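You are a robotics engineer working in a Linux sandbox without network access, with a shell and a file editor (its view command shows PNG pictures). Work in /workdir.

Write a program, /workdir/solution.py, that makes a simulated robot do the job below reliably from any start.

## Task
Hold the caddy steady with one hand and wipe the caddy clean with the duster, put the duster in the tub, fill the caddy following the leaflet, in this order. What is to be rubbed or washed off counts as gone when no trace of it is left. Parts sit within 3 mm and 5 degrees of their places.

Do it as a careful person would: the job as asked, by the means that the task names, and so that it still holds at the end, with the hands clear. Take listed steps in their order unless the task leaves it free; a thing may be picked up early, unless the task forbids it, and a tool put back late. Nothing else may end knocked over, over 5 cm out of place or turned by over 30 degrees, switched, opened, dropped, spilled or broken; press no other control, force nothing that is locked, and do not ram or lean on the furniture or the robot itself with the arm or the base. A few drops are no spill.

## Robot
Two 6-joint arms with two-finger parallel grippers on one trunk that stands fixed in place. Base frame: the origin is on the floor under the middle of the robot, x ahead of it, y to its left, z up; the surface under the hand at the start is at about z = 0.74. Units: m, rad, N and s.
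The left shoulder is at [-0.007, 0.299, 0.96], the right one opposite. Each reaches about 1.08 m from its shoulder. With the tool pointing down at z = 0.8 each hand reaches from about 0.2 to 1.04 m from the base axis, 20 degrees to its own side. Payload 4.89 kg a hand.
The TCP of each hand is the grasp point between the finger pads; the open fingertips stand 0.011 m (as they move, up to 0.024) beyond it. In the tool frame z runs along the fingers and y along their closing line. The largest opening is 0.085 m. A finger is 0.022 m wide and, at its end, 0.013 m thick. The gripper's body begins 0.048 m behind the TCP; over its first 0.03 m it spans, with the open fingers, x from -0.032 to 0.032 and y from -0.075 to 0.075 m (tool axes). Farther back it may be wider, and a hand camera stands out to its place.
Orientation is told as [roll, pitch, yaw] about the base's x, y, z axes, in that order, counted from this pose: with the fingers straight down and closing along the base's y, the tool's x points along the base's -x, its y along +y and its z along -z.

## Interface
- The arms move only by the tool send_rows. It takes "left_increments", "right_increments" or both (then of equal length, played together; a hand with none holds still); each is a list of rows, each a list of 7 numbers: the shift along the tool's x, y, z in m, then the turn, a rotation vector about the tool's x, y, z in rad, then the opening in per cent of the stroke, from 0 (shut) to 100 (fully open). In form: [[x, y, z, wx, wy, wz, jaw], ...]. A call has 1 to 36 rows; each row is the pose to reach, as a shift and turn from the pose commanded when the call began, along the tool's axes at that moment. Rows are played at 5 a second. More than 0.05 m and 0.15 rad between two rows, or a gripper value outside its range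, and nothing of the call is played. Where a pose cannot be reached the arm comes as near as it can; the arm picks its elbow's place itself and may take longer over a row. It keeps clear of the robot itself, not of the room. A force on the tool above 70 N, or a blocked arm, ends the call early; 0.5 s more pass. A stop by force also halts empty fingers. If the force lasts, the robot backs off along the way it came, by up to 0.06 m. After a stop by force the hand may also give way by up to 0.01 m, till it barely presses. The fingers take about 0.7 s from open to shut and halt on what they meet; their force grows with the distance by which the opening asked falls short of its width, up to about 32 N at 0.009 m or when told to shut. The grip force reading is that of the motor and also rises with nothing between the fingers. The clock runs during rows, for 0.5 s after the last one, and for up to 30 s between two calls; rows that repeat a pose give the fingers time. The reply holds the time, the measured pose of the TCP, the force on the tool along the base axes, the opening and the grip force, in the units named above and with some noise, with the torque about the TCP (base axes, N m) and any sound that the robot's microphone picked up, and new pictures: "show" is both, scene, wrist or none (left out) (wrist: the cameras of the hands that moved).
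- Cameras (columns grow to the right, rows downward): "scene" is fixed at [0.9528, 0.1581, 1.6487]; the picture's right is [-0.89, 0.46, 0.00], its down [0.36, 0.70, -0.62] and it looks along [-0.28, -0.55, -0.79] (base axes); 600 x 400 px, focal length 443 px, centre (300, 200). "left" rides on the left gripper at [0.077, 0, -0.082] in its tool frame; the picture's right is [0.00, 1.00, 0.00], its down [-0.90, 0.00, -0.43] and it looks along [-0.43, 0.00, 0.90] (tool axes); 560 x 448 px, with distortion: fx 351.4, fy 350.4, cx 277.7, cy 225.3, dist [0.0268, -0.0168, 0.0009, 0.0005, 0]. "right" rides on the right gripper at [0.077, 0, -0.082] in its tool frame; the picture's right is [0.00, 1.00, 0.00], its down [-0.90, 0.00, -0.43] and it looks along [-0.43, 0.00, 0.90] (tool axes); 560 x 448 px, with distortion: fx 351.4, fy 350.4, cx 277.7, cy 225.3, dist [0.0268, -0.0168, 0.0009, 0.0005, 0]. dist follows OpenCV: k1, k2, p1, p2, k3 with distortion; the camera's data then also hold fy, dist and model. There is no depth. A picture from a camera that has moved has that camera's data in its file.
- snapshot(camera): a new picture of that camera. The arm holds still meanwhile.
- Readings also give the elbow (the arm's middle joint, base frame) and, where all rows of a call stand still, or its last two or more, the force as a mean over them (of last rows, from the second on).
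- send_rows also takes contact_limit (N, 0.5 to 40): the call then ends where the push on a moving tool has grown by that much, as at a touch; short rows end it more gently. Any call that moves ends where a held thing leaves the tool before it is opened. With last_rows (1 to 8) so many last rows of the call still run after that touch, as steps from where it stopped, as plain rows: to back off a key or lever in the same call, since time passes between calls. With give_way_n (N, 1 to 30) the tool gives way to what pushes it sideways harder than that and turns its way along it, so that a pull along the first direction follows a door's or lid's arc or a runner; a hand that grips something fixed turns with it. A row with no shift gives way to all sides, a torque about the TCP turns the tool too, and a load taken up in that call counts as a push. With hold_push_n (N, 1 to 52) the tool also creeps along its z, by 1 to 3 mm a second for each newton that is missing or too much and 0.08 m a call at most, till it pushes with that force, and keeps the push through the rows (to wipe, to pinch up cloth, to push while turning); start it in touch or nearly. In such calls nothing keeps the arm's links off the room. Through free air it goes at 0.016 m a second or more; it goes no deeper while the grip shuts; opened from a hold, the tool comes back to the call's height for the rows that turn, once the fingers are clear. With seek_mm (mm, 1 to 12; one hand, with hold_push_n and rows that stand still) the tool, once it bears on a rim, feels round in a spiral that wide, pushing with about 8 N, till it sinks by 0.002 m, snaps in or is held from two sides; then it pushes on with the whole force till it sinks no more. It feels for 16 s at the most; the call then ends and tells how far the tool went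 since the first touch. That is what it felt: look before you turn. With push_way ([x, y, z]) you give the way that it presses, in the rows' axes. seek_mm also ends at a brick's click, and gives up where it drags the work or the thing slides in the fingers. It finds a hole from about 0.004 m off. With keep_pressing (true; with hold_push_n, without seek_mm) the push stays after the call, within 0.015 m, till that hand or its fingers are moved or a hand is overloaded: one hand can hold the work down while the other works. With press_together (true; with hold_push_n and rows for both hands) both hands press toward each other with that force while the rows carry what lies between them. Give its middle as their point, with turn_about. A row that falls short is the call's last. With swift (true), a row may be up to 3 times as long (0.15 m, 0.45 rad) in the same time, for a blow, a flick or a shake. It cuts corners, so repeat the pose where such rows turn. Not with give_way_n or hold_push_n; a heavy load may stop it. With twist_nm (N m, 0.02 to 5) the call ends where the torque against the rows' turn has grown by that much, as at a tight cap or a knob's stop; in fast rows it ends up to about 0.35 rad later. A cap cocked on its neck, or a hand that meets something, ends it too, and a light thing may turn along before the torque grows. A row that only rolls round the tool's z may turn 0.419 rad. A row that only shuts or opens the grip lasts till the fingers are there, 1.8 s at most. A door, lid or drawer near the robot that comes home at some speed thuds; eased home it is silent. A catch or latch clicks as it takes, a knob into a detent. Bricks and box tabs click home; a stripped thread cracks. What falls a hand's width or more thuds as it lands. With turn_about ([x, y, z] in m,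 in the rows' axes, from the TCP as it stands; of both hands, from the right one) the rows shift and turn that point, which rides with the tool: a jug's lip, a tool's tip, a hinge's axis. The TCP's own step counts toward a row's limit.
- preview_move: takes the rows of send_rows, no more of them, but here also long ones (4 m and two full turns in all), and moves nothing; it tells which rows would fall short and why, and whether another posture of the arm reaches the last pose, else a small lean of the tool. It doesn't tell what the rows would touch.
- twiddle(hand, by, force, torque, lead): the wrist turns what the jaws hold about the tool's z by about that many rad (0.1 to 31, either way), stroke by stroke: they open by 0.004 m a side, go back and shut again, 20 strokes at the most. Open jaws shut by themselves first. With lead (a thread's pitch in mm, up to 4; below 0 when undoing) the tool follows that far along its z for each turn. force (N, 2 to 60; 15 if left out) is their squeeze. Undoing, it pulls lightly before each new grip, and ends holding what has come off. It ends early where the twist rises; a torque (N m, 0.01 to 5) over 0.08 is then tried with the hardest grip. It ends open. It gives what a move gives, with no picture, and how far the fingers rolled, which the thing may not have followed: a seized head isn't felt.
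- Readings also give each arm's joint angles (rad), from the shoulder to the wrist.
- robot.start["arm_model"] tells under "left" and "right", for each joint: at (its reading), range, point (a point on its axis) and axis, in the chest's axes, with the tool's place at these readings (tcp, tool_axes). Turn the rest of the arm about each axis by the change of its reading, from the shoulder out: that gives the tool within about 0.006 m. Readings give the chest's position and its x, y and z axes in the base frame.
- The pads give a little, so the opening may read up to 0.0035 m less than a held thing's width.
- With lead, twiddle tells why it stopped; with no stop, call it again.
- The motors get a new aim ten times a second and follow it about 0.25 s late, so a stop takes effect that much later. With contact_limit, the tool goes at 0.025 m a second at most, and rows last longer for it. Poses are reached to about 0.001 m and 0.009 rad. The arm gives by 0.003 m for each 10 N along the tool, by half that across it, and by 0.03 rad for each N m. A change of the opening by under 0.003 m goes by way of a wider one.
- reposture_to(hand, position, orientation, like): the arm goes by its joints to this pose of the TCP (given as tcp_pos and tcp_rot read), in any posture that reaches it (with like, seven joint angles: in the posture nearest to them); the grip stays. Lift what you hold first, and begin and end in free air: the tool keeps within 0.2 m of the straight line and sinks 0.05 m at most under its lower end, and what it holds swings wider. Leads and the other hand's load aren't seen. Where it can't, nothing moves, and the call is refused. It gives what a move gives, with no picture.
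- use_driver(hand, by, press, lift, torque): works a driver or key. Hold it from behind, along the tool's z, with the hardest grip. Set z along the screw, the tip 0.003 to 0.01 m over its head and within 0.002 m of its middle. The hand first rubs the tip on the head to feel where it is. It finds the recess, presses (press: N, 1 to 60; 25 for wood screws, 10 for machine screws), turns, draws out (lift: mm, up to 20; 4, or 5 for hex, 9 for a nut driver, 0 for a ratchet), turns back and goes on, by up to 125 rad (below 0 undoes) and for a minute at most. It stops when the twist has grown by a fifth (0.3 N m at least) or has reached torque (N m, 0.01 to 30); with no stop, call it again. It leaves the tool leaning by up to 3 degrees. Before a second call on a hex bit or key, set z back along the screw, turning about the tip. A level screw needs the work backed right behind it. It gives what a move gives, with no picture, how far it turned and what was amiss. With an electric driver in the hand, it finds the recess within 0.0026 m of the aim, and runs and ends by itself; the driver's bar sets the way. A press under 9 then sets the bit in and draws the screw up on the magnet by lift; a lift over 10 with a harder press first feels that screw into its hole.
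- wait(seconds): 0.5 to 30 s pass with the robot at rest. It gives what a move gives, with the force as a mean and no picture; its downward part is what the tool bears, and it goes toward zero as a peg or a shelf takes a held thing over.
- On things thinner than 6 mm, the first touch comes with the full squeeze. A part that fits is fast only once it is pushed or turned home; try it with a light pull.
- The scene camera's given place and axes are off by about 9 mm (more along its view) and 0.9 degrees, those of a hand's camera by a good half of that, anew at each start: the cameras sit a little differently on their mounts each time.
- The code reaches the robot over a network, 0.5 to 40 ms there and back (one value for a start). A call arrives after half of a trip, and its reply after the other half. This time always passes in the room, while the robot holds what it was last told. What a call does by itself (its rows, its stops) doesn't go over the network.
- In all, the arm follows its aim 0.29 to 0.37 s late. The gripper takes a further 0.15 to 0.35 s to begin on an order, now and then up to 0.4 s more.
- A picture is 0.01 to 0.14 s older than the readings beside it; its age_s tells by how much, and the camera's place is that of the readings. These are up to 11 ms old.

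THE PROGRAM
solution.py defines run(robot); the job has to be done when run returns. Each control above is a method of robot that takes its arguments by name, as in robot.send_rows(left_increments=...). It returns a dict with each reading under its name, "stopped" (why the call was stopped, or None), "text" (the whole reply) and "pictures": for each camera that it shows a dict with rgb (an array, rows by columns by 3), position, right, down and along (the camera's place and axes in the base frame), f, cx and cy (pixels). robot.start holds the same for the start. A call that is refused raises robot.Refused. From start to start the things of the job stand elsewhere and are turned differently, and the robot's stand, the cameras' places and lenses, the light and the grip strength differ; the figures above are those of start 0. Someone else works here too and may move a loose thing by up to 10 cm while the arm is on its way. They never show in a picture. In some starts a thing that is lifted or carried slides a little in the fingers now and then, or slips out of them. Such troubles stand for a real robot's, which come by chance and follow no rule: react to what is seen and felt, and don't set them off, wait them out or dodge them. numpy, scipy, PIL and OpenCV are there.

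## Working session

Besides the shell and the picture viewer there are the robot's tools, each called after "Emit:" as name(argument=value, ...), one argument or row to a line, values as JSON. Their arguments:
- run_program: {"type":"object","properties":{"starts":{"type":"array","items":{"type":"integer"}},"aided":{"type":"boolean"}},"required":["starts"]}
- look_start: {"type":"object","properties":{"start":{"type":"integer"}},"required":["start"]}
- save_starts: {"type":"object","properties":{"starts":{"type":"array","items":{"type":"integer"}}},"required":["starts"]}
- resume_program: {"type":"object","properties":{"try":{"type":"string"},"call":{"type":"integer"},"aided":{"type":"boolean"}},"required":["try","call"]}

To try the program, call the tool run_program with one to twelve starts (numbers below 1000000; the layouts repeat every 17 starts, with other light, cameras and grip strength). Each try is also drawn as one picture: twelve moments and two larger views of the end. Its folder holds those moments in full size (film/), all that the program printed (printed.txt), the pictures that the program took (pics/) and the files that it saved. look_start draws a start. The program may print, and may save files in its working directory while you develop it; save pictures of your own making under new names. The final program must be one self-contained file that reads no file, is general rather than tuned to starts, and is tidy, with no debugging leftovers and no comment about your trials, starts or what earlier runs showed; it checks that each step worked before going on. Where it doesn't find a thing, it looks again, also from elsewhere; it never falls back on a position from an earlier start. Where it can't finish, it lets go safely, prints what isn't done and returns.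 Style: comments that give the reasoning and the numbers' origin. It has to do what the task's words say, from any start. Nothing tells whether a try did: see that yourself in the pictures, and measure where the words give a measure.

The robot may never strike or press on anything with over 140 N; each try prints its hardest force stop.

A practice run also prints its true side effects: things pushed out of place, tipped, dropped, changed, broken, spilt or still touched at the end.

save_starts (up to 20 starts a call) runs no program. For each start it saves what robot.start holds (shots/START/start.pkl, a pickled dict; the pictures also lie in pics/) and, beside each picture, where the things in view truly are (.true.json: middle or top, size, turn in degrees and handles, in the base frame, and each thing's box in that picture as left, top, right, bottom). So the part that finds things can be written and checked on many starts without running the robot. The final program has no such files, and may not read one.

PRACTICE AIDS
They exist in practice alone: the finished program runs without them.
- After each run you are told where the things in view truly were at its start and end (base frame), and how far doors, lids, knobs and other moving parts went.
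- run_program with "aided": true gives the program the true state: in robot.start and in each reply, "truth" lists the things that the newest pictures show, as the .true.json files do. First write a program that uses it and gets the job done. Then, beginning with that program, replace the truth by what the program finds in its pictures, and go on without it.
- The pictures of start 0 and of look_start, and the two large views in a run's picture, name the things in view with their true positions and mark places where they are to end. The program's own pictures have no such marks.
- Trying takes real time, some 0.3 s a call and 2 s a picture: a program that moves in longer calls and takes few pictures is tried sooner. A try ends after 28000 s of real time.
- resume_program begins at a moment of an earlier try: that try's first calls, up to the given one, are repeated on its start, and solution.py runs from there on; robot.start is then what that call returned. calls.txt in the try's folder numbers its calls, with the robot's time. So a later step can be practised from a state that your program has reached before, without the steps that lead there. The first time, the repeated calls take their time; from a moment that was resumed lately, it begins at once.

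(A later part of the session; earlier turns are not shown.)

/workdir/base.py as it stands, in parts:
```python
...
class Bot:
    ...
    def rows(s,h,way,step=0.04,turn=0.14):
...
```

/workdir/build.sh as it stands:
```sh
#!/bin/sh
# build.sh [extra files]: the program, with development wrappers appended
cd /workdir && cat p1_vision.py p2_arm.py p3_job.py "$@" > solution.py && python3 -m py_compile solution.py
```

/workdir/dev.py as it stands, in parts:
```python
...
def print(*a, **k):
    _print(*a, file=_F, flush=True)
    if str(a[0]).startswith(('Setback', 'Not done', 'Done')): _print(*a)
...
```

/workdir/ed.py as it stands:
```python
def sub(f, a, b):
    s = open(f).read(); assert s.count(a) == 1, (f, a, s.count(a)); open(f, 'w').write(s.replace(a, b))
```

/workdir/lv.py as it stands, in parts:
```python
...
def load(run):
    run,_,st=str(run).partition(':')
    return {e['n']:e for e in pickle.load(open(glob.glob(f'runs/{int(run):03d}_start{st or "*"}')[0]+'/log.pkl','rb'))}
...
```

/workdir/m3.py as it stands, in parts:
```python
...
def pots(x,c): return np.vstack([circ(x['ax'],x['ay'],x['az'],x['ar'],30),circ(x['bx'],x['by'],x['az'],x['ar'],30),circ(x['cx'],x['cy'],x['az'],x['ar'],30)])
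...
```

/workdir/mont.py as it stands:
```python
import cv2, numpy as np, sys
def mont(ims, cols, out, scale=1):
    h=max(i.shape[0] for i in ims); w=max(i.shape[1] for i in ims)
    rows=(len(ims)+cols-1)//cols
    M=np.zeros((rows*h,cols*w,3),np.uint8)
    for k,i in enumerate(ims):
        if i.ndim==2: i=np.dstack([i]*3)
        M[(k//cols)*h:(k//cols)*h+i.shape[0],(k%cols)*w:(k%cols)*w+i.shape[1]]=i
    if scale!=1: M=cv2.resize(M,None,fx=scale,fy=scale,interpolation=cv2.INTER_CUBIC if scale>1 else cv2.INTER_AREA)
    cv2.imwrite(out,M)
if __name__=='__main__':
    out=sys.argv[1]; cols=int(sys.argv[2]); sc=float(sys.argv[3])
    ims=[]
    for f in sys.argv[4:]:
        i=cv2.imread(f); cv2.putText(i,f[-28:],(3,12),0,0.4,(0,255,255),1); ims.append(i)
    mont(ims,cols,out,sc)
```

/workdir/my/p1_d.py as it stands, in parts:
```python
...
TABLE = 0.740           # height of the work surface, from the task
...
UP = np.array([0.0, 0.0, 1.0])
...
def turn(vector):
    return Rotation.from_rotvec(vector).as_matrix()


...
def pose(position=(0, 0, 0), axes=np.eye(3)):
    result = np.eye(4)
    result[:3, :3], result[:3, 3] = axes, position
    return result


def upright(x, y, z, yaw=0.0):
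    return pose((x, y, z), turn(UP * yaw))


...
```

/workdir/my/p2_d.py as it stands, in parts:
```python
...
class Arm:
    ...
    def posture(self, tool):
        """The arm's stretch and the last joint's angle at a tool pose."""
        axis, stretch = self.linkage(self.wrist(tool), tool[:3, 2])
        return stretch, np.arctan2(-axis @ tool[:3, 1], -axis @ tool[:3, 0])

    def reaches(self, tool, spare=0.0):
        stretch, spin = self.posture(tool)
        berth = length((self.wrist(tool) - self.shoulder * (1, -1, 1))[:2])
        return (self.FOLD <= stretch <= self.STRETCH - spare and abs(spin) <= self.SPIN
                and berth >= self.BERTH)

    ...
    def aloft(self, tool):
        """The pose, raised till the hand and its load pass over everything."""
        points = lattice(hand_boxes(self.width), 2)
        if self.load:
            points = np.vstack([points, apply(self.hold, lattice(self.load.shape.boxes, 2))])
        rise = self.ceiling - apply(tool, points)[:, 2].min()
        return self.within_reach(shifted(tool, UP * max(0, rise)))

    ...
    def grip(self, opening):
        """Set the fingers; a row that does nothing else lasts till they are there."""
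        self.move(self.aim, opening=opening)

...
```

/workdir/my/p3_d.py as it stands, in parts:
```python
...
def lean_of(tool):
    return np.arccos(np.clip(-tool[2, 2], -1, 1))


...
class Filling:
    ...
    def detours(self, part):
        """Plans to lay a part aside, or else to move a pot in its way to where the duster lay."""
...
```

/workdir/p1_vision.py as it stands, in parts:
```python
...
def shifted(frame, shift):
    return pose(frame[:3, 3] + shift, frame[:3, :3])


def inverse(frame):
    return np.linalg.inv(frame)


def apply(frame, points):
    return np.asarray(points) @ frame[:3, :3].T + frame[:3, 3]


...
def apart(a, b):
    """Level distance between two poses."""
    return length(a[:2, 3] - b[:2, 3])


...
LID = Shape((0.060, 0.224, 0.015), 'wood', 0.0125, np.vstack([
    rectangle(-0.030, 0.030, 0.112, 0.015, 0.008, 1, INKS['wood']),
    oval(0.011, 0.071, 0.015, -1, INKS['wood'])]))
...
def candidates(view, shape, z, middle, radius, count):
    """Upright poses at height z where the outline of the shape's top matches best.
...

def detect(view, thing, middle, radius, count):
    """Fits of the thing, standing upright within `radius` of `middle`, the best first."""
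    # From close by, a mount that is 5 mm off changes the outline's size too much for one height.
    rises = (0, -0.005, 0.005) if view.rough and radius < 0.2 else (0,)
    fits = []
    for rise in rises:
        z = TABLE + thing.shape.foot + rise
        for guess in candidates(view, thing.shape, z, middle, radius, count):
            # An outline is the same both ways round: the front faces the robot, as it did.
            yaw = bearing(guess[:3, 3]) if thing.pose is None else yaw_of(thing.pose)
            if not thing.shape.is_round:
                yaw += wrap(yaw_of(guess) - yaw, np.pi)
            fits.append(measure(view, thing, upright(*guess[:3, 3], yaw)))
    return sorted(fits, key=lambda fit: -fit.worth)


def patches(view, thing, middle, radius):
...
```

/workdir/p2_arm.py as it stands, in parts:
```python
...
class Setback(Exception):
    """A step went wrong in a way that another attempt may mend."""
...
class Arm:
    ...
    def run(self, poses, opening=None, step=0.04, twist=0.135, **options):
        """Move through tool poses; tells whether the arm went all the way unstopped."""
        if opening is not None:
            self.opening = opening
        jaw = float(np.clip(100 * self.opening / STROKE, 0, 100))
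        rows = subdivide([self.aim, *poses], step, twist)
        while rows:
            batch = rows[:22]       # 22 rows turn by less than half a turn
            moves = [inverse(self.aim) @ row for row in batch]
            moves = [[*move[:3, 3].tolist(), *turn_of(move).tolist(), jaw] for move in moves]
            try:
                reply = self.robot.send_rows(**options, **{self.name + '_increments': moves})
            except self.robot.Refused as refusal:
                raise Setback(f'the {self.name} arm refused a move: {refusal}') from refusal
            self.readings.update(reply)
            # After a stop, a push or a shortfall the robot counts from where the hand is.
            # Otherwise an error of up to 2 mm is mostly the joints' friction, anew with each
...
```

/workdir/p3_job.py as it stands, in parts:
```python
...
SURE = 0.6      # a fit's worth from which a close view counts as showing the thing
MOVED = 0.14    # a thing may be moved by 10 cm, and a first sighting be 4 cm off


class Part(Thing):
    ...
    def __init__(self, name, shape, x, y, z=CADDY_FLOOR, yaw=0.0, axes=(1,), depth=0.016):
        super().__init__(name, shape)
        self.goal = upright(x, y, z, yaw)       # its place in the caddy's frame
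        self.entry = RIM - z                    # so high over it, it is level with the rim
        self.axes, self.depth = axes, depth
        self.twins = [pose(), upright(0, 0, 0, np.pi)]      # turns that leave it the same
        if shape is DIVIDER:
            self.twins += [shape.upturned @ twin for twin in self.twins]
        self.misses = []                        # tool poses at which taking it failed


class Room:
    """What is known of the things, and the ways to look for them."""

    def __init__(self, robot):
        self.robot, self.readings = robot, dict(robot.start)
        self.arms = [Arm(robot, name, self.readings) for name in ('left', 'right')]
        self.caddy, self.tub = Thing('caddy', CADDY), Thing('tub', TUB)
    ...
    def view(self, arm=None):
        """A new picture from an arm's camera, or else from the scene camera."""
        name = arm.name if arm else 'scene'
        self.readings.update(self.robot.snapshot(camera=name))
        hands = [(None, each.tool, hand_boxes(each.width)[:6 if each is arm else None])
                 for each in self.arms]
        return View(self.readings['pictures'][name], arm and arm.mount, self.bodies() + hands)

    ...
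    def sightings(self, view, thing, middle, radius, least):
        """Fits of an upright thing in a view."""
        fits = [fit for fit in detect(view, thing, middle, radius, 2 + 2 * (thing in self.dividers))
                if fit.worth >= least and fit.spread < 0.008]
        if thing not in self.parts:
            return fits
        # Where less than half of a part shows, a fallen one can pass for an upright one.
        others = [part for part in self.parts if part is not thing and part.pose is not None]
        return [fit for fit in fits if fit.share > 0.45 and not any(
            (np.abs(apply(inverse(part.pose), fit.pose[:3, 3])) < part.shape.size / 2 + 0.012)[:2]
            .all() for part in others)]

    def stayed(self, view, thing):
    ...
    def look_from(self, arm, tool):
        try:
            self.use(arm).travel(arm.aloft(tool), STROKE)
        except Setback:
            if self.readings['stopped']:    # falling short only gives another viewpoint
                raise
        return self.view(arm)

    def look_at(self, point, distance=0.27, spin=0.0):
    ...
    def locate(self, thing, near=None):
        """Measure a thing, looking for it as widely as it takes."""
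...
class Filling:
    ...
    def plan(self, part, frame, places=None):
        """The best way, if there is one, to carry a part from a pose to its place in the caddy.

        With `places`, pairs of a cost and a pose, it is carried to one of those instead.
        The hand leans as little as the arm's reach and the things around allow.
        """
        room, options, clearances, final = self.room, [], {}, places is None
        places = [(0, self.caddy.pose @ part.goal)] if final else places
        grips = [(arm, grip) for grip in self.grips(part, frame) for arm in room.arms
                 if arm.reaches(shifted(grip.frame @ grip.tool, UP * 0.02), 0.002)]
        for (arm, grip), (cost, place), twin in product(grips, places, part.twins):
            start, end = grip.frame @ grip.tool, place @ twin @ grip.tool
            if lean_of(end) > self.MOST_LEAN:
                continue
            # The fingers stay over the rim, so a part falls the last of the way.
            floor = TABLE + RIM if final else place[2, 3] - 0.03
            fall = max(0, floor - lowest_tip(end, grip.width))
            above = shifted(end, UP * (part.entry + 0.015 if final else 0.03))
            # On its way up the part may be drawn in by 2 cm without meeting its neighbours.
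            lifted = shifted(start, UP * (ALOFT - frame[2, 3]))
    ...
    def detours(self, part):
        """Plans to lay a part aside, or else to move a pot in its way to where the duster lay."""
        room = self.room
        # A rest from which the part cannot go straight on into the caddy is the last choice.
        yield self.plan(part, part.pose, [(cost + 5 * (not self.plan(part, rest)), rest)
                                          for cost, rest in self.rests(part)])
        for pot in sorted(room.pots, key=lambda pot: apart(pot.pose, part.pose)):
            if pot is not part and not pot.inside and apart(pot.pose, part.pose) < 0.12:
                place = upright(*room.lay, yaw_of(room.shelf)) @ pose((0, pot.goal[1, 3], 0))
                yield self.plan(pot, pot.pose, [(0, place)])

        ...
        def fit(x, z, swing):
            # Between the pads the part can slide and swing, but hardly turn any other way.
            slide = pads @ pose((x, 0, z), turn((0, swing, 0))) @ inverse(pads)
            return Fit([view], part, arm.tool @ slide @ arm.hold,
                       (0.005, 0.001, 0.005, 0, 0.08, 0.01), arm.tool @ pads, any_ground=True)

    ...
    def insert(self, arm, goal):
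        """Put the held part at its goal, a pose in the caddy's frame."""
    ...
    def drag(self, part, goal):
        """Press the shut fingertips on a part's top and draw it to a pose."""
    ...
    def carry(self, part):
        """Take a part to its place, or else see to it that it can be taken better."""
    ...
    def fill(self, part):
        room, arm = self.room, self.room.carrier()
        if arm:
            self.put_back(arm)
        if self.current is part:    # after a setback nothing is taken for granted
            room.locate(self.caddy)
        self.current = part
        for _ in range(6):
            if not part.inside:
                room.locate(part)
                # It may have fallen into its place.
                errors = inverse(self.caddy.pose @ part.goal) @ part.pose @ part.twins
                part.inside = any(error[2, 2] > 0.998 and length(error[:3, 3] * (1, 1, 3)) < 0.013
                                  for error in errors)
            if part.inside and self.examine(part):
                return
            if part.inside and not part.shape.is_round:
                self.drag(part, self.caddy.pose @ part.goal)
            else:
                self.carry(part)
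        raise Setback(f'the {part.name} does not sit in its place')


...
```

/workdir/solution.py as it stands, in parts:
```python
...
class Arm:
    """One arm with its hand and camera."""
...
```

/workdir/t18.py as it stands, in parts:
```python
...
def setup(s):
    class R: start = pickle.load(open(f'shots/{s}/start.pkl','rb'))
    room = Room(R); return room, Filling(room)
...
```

```bash
cd /workdir; ls runs/031_start54; grep -n "^34[01]\|^ *34[01]" runs/031_start54/calls.txt | cut -c1-400; python3 - <<'E'
import pickle, numpy as np
L = pickle.load(open('runs/031_start54/log.pkl','rb'))
for e in L:
    if e['n'] in (98,99,100):
        r=e['read']; print(e['n'], r['left_tcp_pos'], r['left_tcp_rot'], r['left_joint angles'], r['right_tcp_pos'], [k for k in r if 'reach' in k])
E
python3 - <<'E'
import pickle
s=pickle.load(open('/workdir/shots/0/start.pkl','rb'))
print(s['arm_model']['left'])
E
```

```text
calls.txt
film
film.png
log.pkl
log.txt
pics
printed.txt
solution.py
340:340 992.9 s snapshot
341:341 1026.0 s send_rows
98 [0.8708, 0.2524, 1.0006] [-0.152, 0.009, -1.763] [0.051, 1.079, 0.0, 0.251, 1.18, 1.6, -1.71] [0.3489, -0.5495, 1.0492] ['left hand out of reach, approached as far as the arm can']
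99 [0.7417, 0.2598, 0.9872] [0.005, 0.202, -0.229] [0.052, 0.632, 0.0, 1.089, 1.524, 1.611, -0.173] [0.3488, -0.5495, 1.0492] ['left hand out of reach, approached as far as the arm can']
100 [0.8577, 0.2497, 0.9297] [-0.002, 0.199, -0.213] [0.054, 1.025, 0.0, 0.532, 1.36, 1.6, -0.155] [0.3488, -0.5495, 1.0492] ['left hand out of reach, approached as far as the arm can']
{'at': [0.50457, 0.39148, 0.0, 1.38754, 1.77919, 1.5708, 0.50492], 'range': [[-2.96706, 2.96706], [-1.65806, 1.95477], [0.0, 0.0], [0.03491, 2.86234], [-1.15192, 4.76475], [-2.96706, 2.96706], [-3.05433, 3.05433]], 'point': [[0.06, 0.42, 0.0], [-0.0067, 0.2992, 0.0], [-0.0067, 0.2992, 0.0], [0.1986, 0.3355, 0.3928], [0.5343, 0.1501, 0.3118], [0.4729, 0.0389, 0.3118], [0.5605, -0.0094, 0.2118]], 'axis': [[0.0, 0.0, -1.0], [0.4834, 0.8754, 0.0], [0.0, 0.0, 0.0], [0.4834, 0.8754, 0.0], [-0.4834, -0.8754, 0.0], [0.8754, -0.4834, 0.0001], [-0.0001, 0.0001, 1.0]], 'slides': [False, False, False, False, False, False, False], 'tcp': [0.5605, -0.0094, 0.0698], 'tool_axes': [[-1.0, -0.0004, -0.0001], [-0.0004, 1.0, -0.0001], [0.0001, -0.0001, -1.0]]}
```

```bash
cd /workdir; grep -h "reach" runs/02[3-9]_start*/log.txt runs/030_start*/log.txt | cut -c20-140 | sed 's/^[^]]*\]//' | sort | uniq -c | sort -rn | head
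```

```text
      9 
      4 rm was stopped: out of reach
```

```bash
cd /workdir; cat t20.py; cat kin.py | head -60
```

```text
exec(open('t18.py').read().split('rng =')[0])
room, fl = setup(0)
room.caddy.pose = upright(0.6858, -0.3341, TABLE, np.radians(-54.1)); room.shelf = upright(0.527, -0.579, TABLE + 0.005, np.radians(-43))
for p, q in zip(room.pots, ((0.596, -0.645), (0.668, -0.594), (0.545, -0.72))): p.pose = upright(*q, TABLE + 0.005)
for p in (room.pack, room.lid, *room.dividers): p.inside = True; p.pose = room.caddy.pose @ p.goal
pot = room.pots[0]; pot.pose = pose((0.568, -0.405, 0.766), turn(UP * np.arctan2(0.81, -0.59)) @ turn((0, np.pi / 2, 0))) @ pose(-pot.shape.middle)
print('gap', gap(apply(pot.pose, pot.shape.points), room.caddy.pose, CADDY.boxes))
t = time.time(); print(bool(fl.plan(pot, pot.pose, list(fl.rests(pot)))), time.time() - t); print((fl.way_out(pot) - pot.pose)[:3, 3], time.time() - t)
# dividers in the front compartment
room, fl = setup(1)
room.caddy.pose = C = upright(0.741, 0.253, TABLE, np.radians(-13)); room.shelf = upright(0.777, -0.035, TABLE + 0.005, 0); room.pack.pose = room.shelf.copy(); room.lay = np.array([0.724, 0.524, TABLE])
for p, q in zip(room.pots, (-0.035, 0.053, -0.123)): p.pose = upright(0.877, q, TABLE + 0.005)
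d = room.dividers[0]
for long_edge in (1, 0):
  for y in (0, 0.075, -0.075):
    for tilt in (-12, -25, -40, 20, 40):
        R = turn((0, np.radians(tilt), 0)) @ (turn((np.pi / 2, 0, 0)) if long_edge else np.eye(3))
        P = pose((0, y * (0.9 if long_edge else 1), 0), R) @ pose(-d.shape.middle); c = apply(P, d.shape.corners)
        P = shifted(P, ((-0.0557 if long_edge else -0.0597) - c[:, 0].min() if tilt < 0 else (-0.0055 if long_edge else -0.0015) - c[:, 0].max(), 0, 0.0035 - c[:, 2].min()))
        d.pose = C @ P; t = time.time(); p = fl.plan(d, d.pose, list(fl.rests(d)))
        print(long_edge, y, tilt, p and (p.arm.name, p.grip.width, round(np.degrees(lean_of(p.grip.frame @ p.grip.tool)))), '%.0fs' % (time.time() - t), flush=True)
import numpy as np,pickle
from base import *
class Kin:
    def __init__(s,m,chest):
        k=[0,1,3,4,5,6]
        s.at=np.array(m['at'])[k]; s.rng=np.array(m['range'])[k]
        s.pt=np.array(m['point'])[k]+chest; s.ax=np.array(m['axis'])[k]; s.ax/=np.linalg.norm(s.ax,axis=1)[:,None]
        s.tcp=np.array(m['tcp'])+chest; s.R=np.array(m['tool_axes']).T
    def fk(s,q):
        R=np.eye(3); t=np.zeros(3); P=[];A=[]
        for i in range(6):
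            P.append(R@s.pt[i]+t); A.append(R@s.ax[i])
            Q=Rot.from_rotvec(s.ax[i]*(q[i]-s.at[i])).as_matrix()
            t=t+R@(s.pt[i]-Q@s.pt[i]); R=R@Q
        return R@s.tcp+t,R@s.R,np.array(P),np.array(A)
    def ik(s,p,R,q):
        q=q.copy()
        for it in range(60):
            pp,RR,P,A=s.fk(q)
            e=np.r_[p-pp,0.3*Rot.from_matrix(R@RR.T).as_rotvec()]
            if np.linalg.norm(e)<1e-4: return q,True
            J=np.vstack([np.cross(A,pp-P).T,0.3*A.T])
            d=np.linalg.solve(J.T@J+1e-4*np.eye(6),J.T@e); d*=min(1,0.3/np.abs(d).max())
            q=np.clip(q+d,s.rng[:,0],s.rng[:,1])
        return q,False
if __name__=='__main__':
    d=pickle.load(open('shots/1/start.pkl','rb'))
    K={h:Kin(d['arm_model'][h],np.array(d['chest position'])) for h in('left','right')}
    for h in K:
      for name,tip in [('div1',[0.963,0.016,0.812]),('div2',[0.963,-0.079,0.812]),('green',[0.888,-0.125,0.826]),('purple',[0.887,-0.036,0.826]),('orange',[0.887,0.062,0.826])]:
        out=[]
        for lean in range(0,50,5):
            sg=-1 if h=='left' else 1
            R=Ry(-np.radians(lean))@Rz(sg*np.pi)@R0
            r=[]
            for dz in (0,0.03):
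                p=np.array(tip)-R[:,2]*0.02+[0,0,dz]
                q0=K[h].at.copy(); q0[5]=-2.6; q0[0]=.4
                q,ok=K[h].ik(p,R,q0); r.append(f'{q[2]:.2f}' if ok else '--')
            out.append(f'{lean}:'+'/'.join(r))
        print(h,name,' '.join(out),q.round(2))
```

```bash
cd /workdir; sed -n 1,30p t18.py; cat > t21.py <<'E'
exec(open('t18.py').read().split('rng =')[0])
room, fl = setup(3)
room.caddy.pose = upright(0.7476, 0.259, TABLE, np.radians(-1.5)); room.shelf = upright(0.7942, -0.0352, TABLE + 0.005, np.radians(-1.3))
for p in room.parts: p.inside = True; p.pose = room.caddy.pose @ p.goal
room.pots[2].inside = False; room.pots[2].pose = upright(0.886, -0.12, TABLE + 0.005)
pot = room.pots[1]; pot.inside = False; pot.pose = pose((0.847, 0.204, 0.764), turn(UP * np.arctan2(0.94, 0.34)) @ turn((0, np.pi / 2, 0))) @ pose(-pot.shape.middle)
t = time.time(); p = next(fl.detours(pot)); print(time.time() - t)
tool = p.grip.frame @ p.grip.tool; a = p.arm
print(a.name, tool.round(3), np.degrees(lean_of(tool)))
for b in (0, 0.035, 0.055): T = tool @ pose((0, 0, -b)); print(b, a.posture(T), a.reaches(T))
T = a.aloft(T); print(T.round(3), a.posture(T))
E
python3 t21.py
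```

```text
import pickle, time, sys
exec(open('p1_vision.py').read()+open('p2_arm.py').read()+open('p3_job.py').read())
def setup(s):
    class R: start = pickle.load(open(f'shots/{s}/start.pkl','rb'))
    room = Room(R); return room, Filling(room)
rng = np.random.default_rng(1)
for s, cad, shelf, pots in ((0, (0.703, -0.332, -46.4), (0.525, -0.574, -45), ((0.596, -0.645), (0.658, -0.582), (0.533, -0.707))), (1, (0.752, 0.224, 2), (0.776, -0.035, 0), ((0.887, -0.036), (0.886, 0.052), (0.888, -0.124)))):
    room, fl = setup(s)
    room.caddy.pose = upright(*cad[:2], TABLE, np.radians(cad[2])); room.shelf = upright(*shelf[:2], TABLE + 0.005, np.radians(shelf[2]))
    for p, q in zip(room.pots, pots): p.pose = upright(*q, TABLE + 0.005)
    room.pack.pose = room.shelf.copy(); room.lid.pose = room.shelf @ pose((-0.091, 0, 0.0075))
    for part in (room.dividers[0], room.dividers[1], room.pots[0], room.pots[1], room.pots[2]):
        if part in room.pots:
            for p in (room.pack, room.lid): p.inside = True; p.pose = room.caddy.pose @ p.goal
        part.pose = part.pose if part.pose is not None else upright(0.9, 0, TABLE)
        t = time.time()
        print(s, part.name, ' '.join('%.1f:%s' % (c, (lambda p: p.arm.name[0] if p else '-')(fl.plan(part, r))) for c, r in fl.rests(part)), '%.0fs' % (time.time() - t))
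        part.inside = True; part.pose = room.caddy.pose @ part.goal
66.55701184272766
left [[ 0.173  0.908 -0.381  0.866]
 [ 0.858 -0.329 -0.394  0.247]
 [-0.483 -0.259 -0.837  0.775]
 [ 0.     0.     0.     1.   ]] 33.225942203287566
0 (0.8034109263819562, np.float64(-1.998216572868719)) True
0.035 (0.8187042304465093, np.float64(-2.012016728255119)) False
0.055 (0.8279816246180084, np.float64(-2.019691113159059)) False
[[ 0.173  0.908 -0.381  0.856]
 [ 0.858 -0.329 -0.394  0.271]
 [-0.483 -0.259 -0.837  0.892]
 [ 0.     0.     0.     1.   ]] (0.8095001483506767, np.float64(-2.024648874252711))
```

```bash
cd /workdir; for s in 55 59; do echo == $s; grep -n "STUDY\|DROP\|Setback" runs/031_start$s/log.txt | cut -c1-230 | awk '/DROP/{c=0} {c++; if (c<9) print}' | tail -42; done
```

```text
== 55
79:[ 181.6  439s c78] DROP divider 7 21
80:Setback: the divider slipped out of the right hand
92:[ 227.9  498s c98] STUDY 33 divider [ 0.95  -0.038  0.77 ] (array([ 0.94 , -0.03 ,  0.781]), array([0.39, 0.14, 0.91]), np.float64(0.96)) [([0.955, 0.008, 0.783], 4), ([0.939, -0.03, 0.781], 24)]
127:[ 295.5  567s c130] DROP divider 12 24
128:Setback: the divider slipped out of the left hand
139:[ 326.6  656s c146] STUDY 45 divider [0.915 0.18  0.77 ] (array([0.931, 0.177, 0.743]), array([ 1.  , -0.06, -0.01]), np.float64(1.0)) [([0.931, 0.176, 0.742], 90), ([0.731, 0.204, 0.782], 0)]
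187:[ 470.8  995s c193] DROP tissue pack 12 16
188:Setback: the tissue pack slipped out of the left hand
200:[ 501.8 1121s c209] STUDY 59 tissue pack [0.822 0.181 0.77 ] (array([0.788, 0.213, 0.855]), array([-0., -0.,  1.]), np.float64(0.91)) [([0.788, 0.212, 0.855], 0)]
264:[ 632.5 1312s c263] DROP purple pot 13 15
265:Setback: the purple pot slipped out of the right hand
276:[ 668.3 1399s c281] STUDY 76 purple pot [0.753 0.169 0.77 ] (array([0.734, 0.181, 0.837]), array([-0.1 ,  0.84,  0.53]), np.float64(0.8)) [([0.733, 0.184, 0.838], 59)]
312:[ 739.8 1506s c312] DROP orange pot 7 14
313:Setback: the orange pot slipped out of the left hand
324:[ 768.4 1562s c328] STUDY 88 orange pot [0.903 0.08  0.77 ] None [([0.805, 0.141, 0.883], 0)]
325:[ 789.9 1600s c335] STUDY 91 orange pot [0.587 0.052 0.77 ] None [([0.805, 0.141, 0.883], 0)]
327:[ 818.4 1649s c345] STUDY 95 orange pot [0.57  0.378 0.77 ] None [([0.805, 0.141, 0.883], 0)]
328:[ 839.8 1691s c352] STUDY 98 orange pot [0.891 0.242 0.77 ] None [([0.805, 0.141, 0.883], 0)]
330:[ 863.9 1750s c361] STUDY 102 orange pot [0.596 0.15  0.77 ] (array([0.449, 0.202, 0.871]), array([0.23, 0.3 , 0.93]), np.float64(0.16)) [([0.805, 0.141, 0.883], 0)]
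336:[ 900.2 1815s c373] STUDY 107 orange pot [1.174 0.25  0.77 ] None [([0.805, 0.141, 0.883], 0)]
565:[3063.5 4432s c1108] DROP green pot 9 25
567:Setback: the green pot slipped out of the left hand
578:[3100.1 4467s c1125] STUDY 412 green pot [ 0.73  -0.036  0.77 ] (array([ 0.729, -0.035,  0.773]), array([-1.  , -0.02, -0.03]), np.float64(0.94)) [([0.723, -0.036, 0.771], 90)]
== 59
74:[ 181.9  438s c72] DROP divider 8 21
75:Setback: the divider slipped out of the right hand
87:[ 228.8  502s c91] STUDY 30 divider [ 0.9   -0.006  0.77 ] (array([0.897, 0.001, 0.771]), array([-0.92,  0.39, -0.01]), np.float64(1.0)) [([0.953, 0.008, 0.783], 0), ([0.898, 0.001, 0.771], 90)]
96:[ 279.0  880s c100] DROP purple pot 10 23
97:Setback: the purple pot slipped out of the left hand
112:[ 338.3 1013s c121] STUDY 38 divider [ 0.885 -0.018  0.77 ] (array([ 0.893, -0.012,  0.748]), array([-0.94,  0.35, -0.  ]), np.float64(1.0)) [([0.953, 0.008, 0.783], 0), ([0.893, -0.012, 0.747], 90)]
118:Setback: the right arm was stopped: out of reach
122:Setback: the right arm was stopped: stopped in row 3 (right hand): the held thing left the tool; the commanded pose is now the measured one
135:Setback: the right arm was stopped: out of reach
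139:Setback: the right arm was stopped: stopped in row 3 (right hand): the held thing left the tool; the commanded pose is now the measured one
153:[ 487.5 1604s c157] DROP divider 8 29
155:Setback: the divider slipped out of the right hand
166:[ 526.0 1706s c175] STUDY 51 divider [0.954 0.005 0.77 ] (array([0.931, 0.015, 0.807]), array([0.21, 0.95, 0.24]), np.float64(0.53)) [([1.118, -0.092, 0.742], 90), ([0.934, -0.018, 0.747], 90)]
167:[ 562.4 1781s c185] STUDY 54 divider [ 1.093 -0.079  0.77 ] (array([ 1.117, -0.092,  0.742]), array([ 0.26,  0.96, -0.01]), np.float64(1.0)) [([1.118, -0.092, 0.742], 90), ([0.934, -0.018, 0.747], 90)]
171:Setback: no hand can take the divider where it is
182:Setback: no hand can take the divider where it is
193:Setback: no hand can take the divider where it is
204:Setback: no hand can take the divider where it is
320:[1043.0 2834s c319] DROP orange pot 10 17
321:Setback: the orange pot slipped out of the left hand
337:[1083.5 2888s c339] STUDY 92 orange pot [0.867 0.294 0.77 ] None [([0.79, 0.184, 0.883], 0)]
338:[1105.4 2913s c346] STUDY 95 orange pot [0.517 0.432 0.77 ] None [([0.79, 0.184, 0.883], 0)]
340:[1130.3 2946s c355] STUDY 99 orange pot [0.558 0.131 0.77 ] None [([0.79, 0.184, 0.883], 0)]
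341:[1155.9 2974s c363] STUDY 102 orange pot [0.606 0.388 0.77 ] None [([0.79, 0.184, 0.883], 0)]
347:[1188.7 3021s c374] STUDY 107 orange pot [1.144 0.216 0.77 ] (array([1.067, 0.277, 0.809]), array([-0.24, -0.92,  0.32]), np.float64(0.39)) [([0.79, 0.184, 0.883], 0)]
348:[1215.2 3044s c381] STUDY 110 orange pot [1.164 0.364 0.77 ] None [([0.79, 0.184, 0.883], 0)]
614:[3853.0 5643s c1212] DROP green pot 7 27
616:Setback: the green pot slipped out of the left hand
629:[3909.7 5699s c1236] STUDY 457 green pot [0.917 0.238 0.77 ] (array([0.939, 0.264, 0.766]), array([-0.98, -0.17, -0.  ]), np.float64(0.86)) [([0.935, 0.263, 0.766], 90)]
638:Setback: the green pot slipped out of the left hand
648:[3994.8 5787s c1260] STUDY 464 green pot [ 0.748 -0.033  0.77 ] (array([ 0.745, -0.033,  0.77 ]), array([-1.  ,  0.  , -0.03]), np.float64(0.79)) [([0.741, -0.033, 0.771], 90)]
```

```bash
cd /workdir; grep -n "green pot" runs/031_start61/log.txt | tail -62 | cut -c1-200 | head -48; tail -4 runs/031_start61/log.txt; cat lv.py
```

```text
342:[ 764.4 2411s c299]   fit v76 recognise green pot (714.3 320.8 861.9 | -0.2 -0.2 -1.8) d (-15.3 0.5 -0.5 | -0.0 0.0 -0.0) sup 0.00 sh 1.00 col 0.00 w 0.00 sp 4.97
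343:[ 764.4 2411s c299]   sight v76 green pot
344:[ 767.0 2416s c301]   sight v77 green pot
345:[ 782.3 2462s c308] STUDY 78 green pot [0.891 0.194 0.77 ] (array([0.851, 0.216, 0.796]), array([ 0., -0.,  1.]), np.float64(0.84)) [([0.851, 0.216, 0.792], 180)]
346:[ 782.3 2477s c308]   plan green pot left w51 lean 0>0 tip [ 0.  0. 80.] to (728.4 318.8 743.5 | 0.0 0.0 -1.8) True
347:[ 782.3 2477s c308] take green pot left 
348:[ 800.2 2485s c310]   fit v81 recognise green pot (852.1 216.4 748.7 | 0.0 0.1 0.2) d (1.0 -0.1 0.0 | -0.0 0.0 0.1) sup 0.48 sh 0.87 col 0.56 w 0.46 sp 0.16
349:[ 800.2 2485s c310]   fit v81 recognise green pot (852.0 216.4 748.6 | 0.0 0.1 0.1) d (0.9 -0.1 -0.1 | -0.0 0.0 0.0) sup 0.50 sh 0.87 col 0.56 w 0.48 sp 1.02
350:[ 800.2 2486s c310]   fit v81 stayed green pot (852.1 216.3 748.7 | 0.0 0.1 0.1) d (0.9 -0.1 0.0 | -0.0 0.0 0.0) sup 0.85 sh 0.87 col 0.56 w 0.81 sp 0.11
355:[ 811.1 2494s c316]   fit v82 fit green pot (727.5 318.1 863.8 | 0.0 0.4 -1.7) d (-0.7 0.1 1.4 | 0.0 0.3 0.0) sup 0.83 sh 0.90 col 0.38 w 0.64 sp 0.36
360:[ 816.2 2499s c320]   fit v83 fit green pot (728.4 318.3 834.1 | -0.1 -0.2 -1.6) d (-0.3 -0.4 0.0 | -0.0 -0.0 0.0) sup 0.84 sh 0.87 col 0.40 w 0.67 sp 0.37
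369:[ 829.4 2510s c327]   fit v84 <genexpr> green pot (728.6 318.5 743.5 | 0.0 0.0 -1.8) d (-0.1 -0.4 0.0 | 0.0 0.0 -0.0) sup 0.50 sh 0.93 col 1.00 w 0.50 sp 0.15
370:[ 829.4 2510s c327]   fit v84 <genexpr> green pot (728.6 318.5 743.5 | 0.0 0.0 -1.8) d (-3.1 -0.5 0.0 | 0.0 0.0 -0.0) sup 0.49 sh 0.93 col 1.00 w 0.49 sp 0.15
371:[ 829.4 2511s c327]   fit v84 <genexpr> green pot (728.5 318.5 743.5 | 0.0 0.0 -1.8) d (2.9 -0.3 0.0 | 0.0 0.0 -0.0) sup 0.49 sh 0.93 col 1.00 w 0.49 sp 0.15
372:[ 829.4 2511s c327]   fit v84 <genexpr> green pot (728.7 318.6 743.5 | 0.0 0.0 -1.8) d (0.2 -4.3 0.0 | 0.0 0.0 -0.0) sup 0.50 sh 0.93 col 1.00 w 0.50 sp 0.16
373:[ 829.4 2511s c327]   fit v84 <genexpr> green pot (728.6 318.5 743.5 | 0.0 0.0 -1.8) d (-0.2 3.6 0.0 | 0.0 0.0 -0.0) sup 0.50 sh 0.93 col 1.00 w 0.50 sp 0.15
374:Setback: the green pot does not show in its place
379:[ 832.4 2514s c329] locate green pot
380:[ 832.4 2514s c329] confirm green pot 
381:[ 834.9 2517s c331]   fit v86 recognise green pot (728.7 318.4 743.5 | 0.0 0.0 -2.1) d (0.1 -0.5 0.0 | 0.0 0.0 -0.3) sup 0.00 sh 0.90 col 1.00 w 0.00 sp 0.34
382:[ 834.9 2517s c331]   fit v86 recognise green pot (728.5 318.5 740.6 | 0.0 0.0 -1.8) d (-0.1 -0.4 -2.9 | 0.0 0.0 -0.0) sup 0.42 sh 0.90 col 1.00 w 0.42 sp 2.61
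383:[ 834.9 2518s c331]   fit v86 stayed green pot (729.3 318.4 743.5 | 0.0 0.0 -1.8) d (0.7 -0.5 0.0 | 0.0 0.0 -0.0) sup 0.68 sh 0.91 col 1.00 w 0.68 sp 0.22
386:[ 837.3 2522s c333]   fit v87 <genexpr> green pot (728.4 318.5 743.5 | 0.0 0.0 -1.8) d (-0.1 -0.4 0.0 | 0.0 0.0 -0.0) sup 0.53 sh 0.93 col 1.00 w 0.53 sp 0.15
387:[ 837.3 2522s c333]   fit v87 <genexpr> green pot (728.4 318.5 743.5 | 0.0 0.0 -1.8) d (-3.1 -0.5 0.0 | 0.0 0.0 -0.0) sup 0.53 sh 0.93 col 1.00 w 0.53 sp 0.15
388:[ 837.3 2523s c333]   fit v87 <genexpr> green pot (728.4 318.5 743.5 | 0.0 0.0 -1.8) d (2.8 -0.3 0.0 | 0.0 0.0 -0.0) sup 0.51 sh 0.93 col 1.00 w 0.51 sp 0.15
389:[ 837.3 2523s c333]   fit v87 <genexpr> green pot (728.8 318.8 743.5 | 0.0 0.0 -1.8) d (0.4 -4.1 0.0 | 0.0 0.0 -0.0) sup 0.56 sh 0.93 col 1.00 w 0.56 sp 0.16
390:[ 837.3 2524s c333]   fit v87 <genexpr> green pot (728.4 318.5 743.5 | 0.0 0.0 -1.8) d (-0.3 3.6 0.0 | 0.0 0.0 -0.0) sup 0.53 sh 0.93 col 1.00 w 0.53 sp 0.15
391:Setback: the green pot does not show in its place
396:[ 840.5 2527s c335] locate green pot
397:[ 840.5 2527s c335] confirm green pot 
398:[ 843.0 2530s c337]   fit v89 recognise green pot (728.6 318.4 743.5 | 0.0 0.0 -1.8) d (-1.0 0.2 0.0 | 0.0 0.0 0.0) sup 0.32 sh 0.90 col 1.00 w 0.32 sp 0.31
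399:[ 843.0 2530s c337]   fit v89 recognise green pot (728.4 318.5 740.4 | 0.0 0.0 -1.8) d (-1.2 0.2 -3.1 | 0.0 0.0 -0.0) sup 0.42 sh 0.90 col 1.00 w 0.42 sp 2.66
400:[ 843.0 2530s c337]   fit v89 stayed green pot (729.3 318.5 743.5 | 0.0 0.0 -1.8) d (-0.2 0.2 0.0 | 0.0 0.0 -0.0) sup 0.67 sh 0.91 col 1.00 w 0.67 sp 0.22
403:[ 845.4 2533s c339]   fit v90 <genexpr> green pot (728.6 318.7 743.5 | 0.0 0.0 -1.8) d (-0.1 -0.4 0.0 | 0.0 0.0 -0.0) sup 0.48 sh 0.93 col 1.00 w 0.48 sp 0.15
404:[ 845.4 2534s c339]   fit v90 <genexpr> green pot (728.6 318.7 743.5 | 0.0 0.0 -1.8) d (-3.1 -0.5 0.0 | 0.0 0.0 -0.0) sup 0.47 sh 0.93 col 1.00 w 0.47 sp 0.15
405:[ 845.4 2534s c339]   fit v90 <genexpr> green pot (728.5 318.7 743.5 | 0.0 0.0 -1.8) d (2.9 -0.3 0.0 | 0.0 0.0 -0.0) sup 0.48 sh 0.93 col 1.00 w 0.48 sp 0.15
406:[ 845.4 2534s c339]   fit v90 <genexpr> green pot (729.1 319.1 743.5 | 0.0 0.0 -1.8) d (0.6 -3.9 0.0 | 0.0 0.0 -0.0) sup 0.52 sh 0.94 col 1.00 w 0.52 sp 0.17
407:[ 845.4 2534s c339]   fit v90 <genexpr> green pot (728.6 318.7 743.5 | 0.0 0.0 -1.8) d (-0.2 3.6 0.0 | 0.0 0.0 -0.0) sup 0.47 sh 0.93 col 1.00 w 0.47 sp 0.15
408:Setback: the green pot does not show in its place
413:[ 848.6 2537s c341] locate green pot
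414:[ 848.6 2537s c341] confirm green pot 
415:[ 851.1 2540s c343]   fit v92 recognise green pot (728.7 318.4 743.5 | 0.0 0.0 -2.4) d (-0.8 -0.1 0.0 | 0.0 0.0 -0.5) sup 0.00 sh 0.91 col 1.00 w 0.00 sp 0.33
416:[ 851.1 2540s c343]   fit v92 recognise green pot (728.2 318.5 739.4 | 0.0 0.0 -1.9) d (-1.3 -0.1 -4.1 | 0.0 0.0 -0.0) sup 0.51 sh 0.90 col 1.00 w 0.51 sp 2.60
417:[ 851.1 2540s c343]   fit v92 stayed green pot (729.3 318.4 743.5 | 0.0 0.0 -1.9) d (-0.2 -0.1 0.0 | 0.0 0.0 -0.0) sup 0.68 sh 0.91 col 1.00 w 0.68 sp 0.20
420:[ 853.4 2543s c345]   fit v93 <genexpr> green pot (728.5 318.3 743.5 | 0.0 0.0 -1.8) d (-0.1 -0.4 0.0 | 0.0 0.0 -0.0) sup 0.52 sh 0.93 col 1.00 w 0.52 sp 0.15
421:[ 853.4 2544s c345]   fit v93 <genexpr> green pot (728.5 318.3 743.5 | 0.0 0.0 -1.8) d (-3.1 -0.5 0.0 | 0.0 0.0 -0.0) sup 0.51 sh 0.94 col 1.00 w 0.51 sp 0.15
422:[ 853.4 2544s c345]   fit v93 <genexpr> green pot (728.5 318.3 743.5 | 0.0 0.0 -1.8) d (2.9 -0.3 0.0 | 0.0 0.0 -0.0) sup 0.51 sh 0.94 col 1.00 w 0.51 sp 0.15
423:[ 853.4 2545s c345]   fit v93 <genexpr> green pot (728.5 318.3 743.5 | 0.0 0.0 -1.8) d (0.1 -4.4 0.0 | 0.0 0.0 -0.0) sup 0.51 sh 0.94 col 1.00 w 0.51 sp 0.15
Not done: step green pot
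Done.
[ 866.7 2559s c352] end
truth errors divider -0.1 -0.1 1; divider 0.3 -0.0 1; pack -0.7 0.1 1; lid 0.4 -0.9 -1; tooth 1.2 -0.9 5; stirrer -1.4 -0.1 5; sugar -0.0 -0.2 5
"""lv.py RUN views [cols scale]: draw logged views with their fits"""
import sys,pickle,glob
exec(open('/workdir/p1_vision.py').read()+open('/workdir/p2_arm.py').read())
from mont import mont
SH={'caddy':CADDY,'tub':TUB,'divider':DIVIDER,'tissue pack':PACK,'lid':LID,**{c+' pot':Pot(c) for c in('purple','orange','green')}}
TH={k:Thing(k,v) for k,v in SH.items()}
def load(run):
    run,_,st=str(run).partition(':')
    return {e['n']:e for e in pickle.load(open(glob.glob(f'runs/{int(run):03d}_start{st or "*"}')[0]+'/log.pkl','rb'))}
def mk(e):
    return View({**e['pic'],'rgb':cv2.imdecode(e['pic']['rgb'],1)},e['mount'],[(TH.get(o),f,b) for o,f,b in e['bodies']])
def draw(v,fits,up=1):
    im=np.clip(v.rgb*150/v.grey,0,255).astype(np.uint8)[:,:,::-1].copy()
    if up!=1: im=cv2.resize(im,None,fx=up,fy=up,interpolation=cv2.INTER_CUBIC)
    for name,P,col in fits:
        if name not in TH: continue
        ed=TH[name].shape.edges((inverse(P)@v.camera)[:3,3]); pts=apply(P,ed[:,:3]); ok=v.shows(pts,TH[name])
        for p,o in zip((v.project(pts)+0.5)*up-0.5,ok):
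            cv2.circle(im,tuple(int(x) for x in (p*16).round()),16,col if o else (90,90,90),-1,cv2.LINE_AA,4)
    return im
def crop(v,name,P,up=4,pad=12,marks=True):
    im=draw(v,[(name,P,(0,255,0))] if marks else [],up)
    px=v.project(apply(P,lattice(TH[name].shape.boxes,2)))
    a=np.maximum(px.min(0)-pad,0).astype(int)*up; b=(px.max(0)+pad).astype(int)*up
    return im[a[1]:b[1],a[0]:b[0]]
if __name__=='__main__':
    L=load(sys.argv[1]); ims=[]
    cols=int(sys.argv[3]) if len(sys.argv)>3 else 3; sc=float(sys.argv[4]) if len(sys.argv)>4 else 1
    for n in eval(sys.argv[2]):
        e=L[n]; best={}
        for name,who,g,P,w in e['fits']:
            k=(name,who=='detect',tuple((P[:2,3]/0.03).round()) if name=='divider' else 0)
            if w>=best.get(k,(0.2,))[0]: best[k]=(w,P)
        fits=[(k[0],P,(0,255,0) if w>=0.7 else (0,0,255)) for k,(w,P) in best.items() if not k[1] or (k[0],False,k[2]) not in best]
        im=draw(mk(e),fits if len(sys.argv)<6 else [],max(1,sc)); cv2.putText(im,str(n),(3,16),0,0.6,(0,255,255),2); ims.append(im)
    mont(ims,cols,'my/a.png',min(1,sc))
```

```bash
cd /workdir; cat > my/e40.py <<'E'
import sys; sys.path.insert(0, '/workdir')
from ed import sub
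sub('p2_arm.py', """        while rows:
            batch = rows[:22]       # 22 rows turn by less than half a turn
""", """        # 22 rows turn by less than half a turn; one call more may make up for a shortfall.
        for _ in range(len(rows) // 22 + 2):
            batch = rows[:22]
""")
sub('p2_arm.py', """            if self.readings['stopped']:
                return False
        return not short or 'hold_push_n' in options
""", """            if self.readings['stopped'] or not rows:
                break
        return not (self.readings['stopped'] or rows or short and 'hold_push_n' not in options)
""")
sub('p3_job.py', """MOVED = 0.14    # a thing may be moved by 10 cm, and a first sighting be 4 cm off
""", """MOVED = 0.14    # a thing may be moved by 10 cm, and a first sighting be 4 cm off
PATIENCE = 1800     # seconds, three times what the job takes, after which it is given up
""")
sub('p3_job.py', """        name = arm.name if arm else 'scene'
""", """        if self.readings['t'] > PATIENCE:
            raise Setback('there is no time left')
        name = arm.name if arm else 'scene'
""")
sub('p3_job.py', """        fits = [fit for fit in detect(view, thing, middle, radius, 2 + 2 * (thing in self.dividers))
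                if fit.worth >= least and fit.spread < 0.008]
        if thing not in self.parts:
            return fits
        # Where less than half of a part shows, a fallen one can pass for an upright one.
        others = [part for part in self.parts if part is not thing and part.pose is not None]
        return [fit for fit in fits if fit.share > 0.45 and not any(
            (np.abs(apply(inverse(part.pose), fit.pose[:3, 3])) < part.shape.size / 2 + 0.012)[:2]
            .all() for part in others)]
""", """        def taken(point, part):
            x, y, z = apply(inverse(part.pose), point)
            return (np.array([abs(x), abs(y), z + 0.017]) < part.shape.boxes[:, 1].max(0) + 0.012).all()

        count = 2 + 2 * (thing in self.dividers)
        fits = detect(view, thing, TABLE + thing.shape.foot, middle, radius, count)
        if thing in self.pots and self.lid.inside:      # it may have dropped onto the lid
            top = apply(self.lid.pose, UP * LID.height)
            fits += detect(view, thing, top[2], top, LID.size[1] / 2, 1)
        if thing in self.parts:
            # Where less than half of a part shows, a fallen one can pass for an upright one.
            others = [part for part in self.parts if part is not thing and part.pose is not None]
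            fits = [fit for fit in fits if fit.share > 0.45
                    and not any(part.shape.holds(apply(inverse(part.pose), fit.pose[:3, 3]))
                                for part in others)]
        return sorted((fit for fit in fits if fit.worth >= least and fit.spread < 0.008),
                      key=lambda fit: -fit.worth)
""")
sub('p3_job.py', """        def taken(point, part):
            x, y, z = apply(inverse(part.pose), point)
            return (np.array([abs(x), abs(y), z + 0.017]) < part.shape.boxes[:, 1].max(0) + 0.012).all()

""", "")
sub('p3_job.py', '''"""Fits of an upright thing in a view."""''', '''"""Fits of an upright thing in a view, the best first."""''')
sub('p3_job.py', """            fits = [fit for fit in fits if fit.share > 0.45
                    and not any(part.shape.holds(apply(inverse(part.pose), fit.pose[:3, 3]))
                                for part in others)]
""", """            fits = [fit for fit in fits if fit.share > 0.45
                    and not any(part.occupies(fit.pose[:3, 3]) for part in others)]
""")
sub('p3_job.py', """        self.misses = []                        # tool poses at which taking it failed
""", """        self.misses = []                        # tool poses at which taking it failed
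        self.nudges = 0                         # how often it was pushed about in the caddy

    def occupies(self, point):
        \"\"\"Whether a point lies within 12 mm of the part's outline, and not on its top.\"\"\"
        local = apply(inverse(self.pose), point)
        return ((np.abs(local) < self.shape.size / 2 + 0.012)[:2].all()
                and local[2] < self.shape.height - 0.005)
""")
sub('p1_vision.py', '''def detect(view, thing, middle, radius, count):
    """Fits of the thing, standing upright within `radius` of `middle`, the best first."""''', '''def detect(view, thing, height, middle, radius, count):
    """Fits of the thing, standing upright at a height within `radius` of `middle`."""''')
sub('p1_vision.py', """        z = TABLE + thing.shape.foot + rise
        for guess in candidates(view, thing.shape, z, middle, radius, count):""", """        for guess in candidates(view, thing.shape, height + rise, middle, radius, count):""")
sub('p1_vision.py', """    return sorted(fits, key=lambda fit: -fit.worth)

""", """    return fits

""")
sub('p3_job.py', """                 if arm.reaches(shifted(grip.frame @ grip.tool, UP * 0.02), 0.002)]
""", """                 if arm.reaches(shifted(grip.frame @ grip.tool, UP * 0.02), 0.002)
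                 and arm.reaches(grip.frame @ grip.tool @ pose((0, 0, -0.055)), -0.003)]
""")
sub('p3_job.py', """            if pot is not part and not pot.inside and apart(pot.pose, part.pose) < 0.12:
""", """            if pot is not part and not pot.inside and apart(pot.pose, part.pose) < 0.12:
                room.locate(pot)
""")
sub('p3_job.py', """            if part.inside and not part.shape.is_round:
                self.drag(part, self.caddy.pose @ part.goal)
            else:
                self.carry(part)
""", """            if not part.inside or part.shape.is_round:
                self.carry(part)
            elif part.nudges < 4:   # more would only move the caddy
                part.nudges += 1
                self.drag(part, self.caddy.pose @ part.goal)
""")
E
python3 my/e40.py && ./build.sh && awk 'length>100' solution.py; python3 t21.py; grep -n "detect(" *.py | grep -v "^solution\|^p[13]"
```

```text
87.96328544616699
t1.py:17:            fs=detect(v,sh,TABLE+sh.foot,np.array([0.7,0.0]),0.8,4 if sh is DIVIDER else 3)
t10.py:7:    f=detect(v,Thing('tub',TUB),(0.7,0),0.8,2)
t16.py:5:    f=detect(v,Thing('tub',TUB),np.array([0.7,0.0]),0.8,2)
t16.py:9:    v=mk(L[n]); f=detect(v,TH['tub'],np.array([0.93,0.46]),0.14,2); print(n,[(x.pose[:2,3].round(3).tolist(),round(float(x.worth),2)) for x in f])
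t2.py:15:cProfile.run("detect(v,c,np.array([0.7,0]),0.8)",'/tmp/p')Traceback (most recent call last):
  File "/workdir/t21.py", line 8, in <module>
    tool = p.grip.frame @ p.grip.tool; a = p.arm
           ^^^^^^
AttributeError: 'NoneType' object has no attribute 'grip'
```

```bash
cd /workdir; ./build.sh; tail -5 solution.py
```

```text
    steps = job(room, wiping, filling)
    while steps and attempt(steps[0][1]):
        del steps[0]
    undone = [name for name, _ in steps] + ([] if attempt(leave) else ['draw the hands clear'])
    print('Not done: ' + ', '.join(undone) if undone else 'Done.')
```

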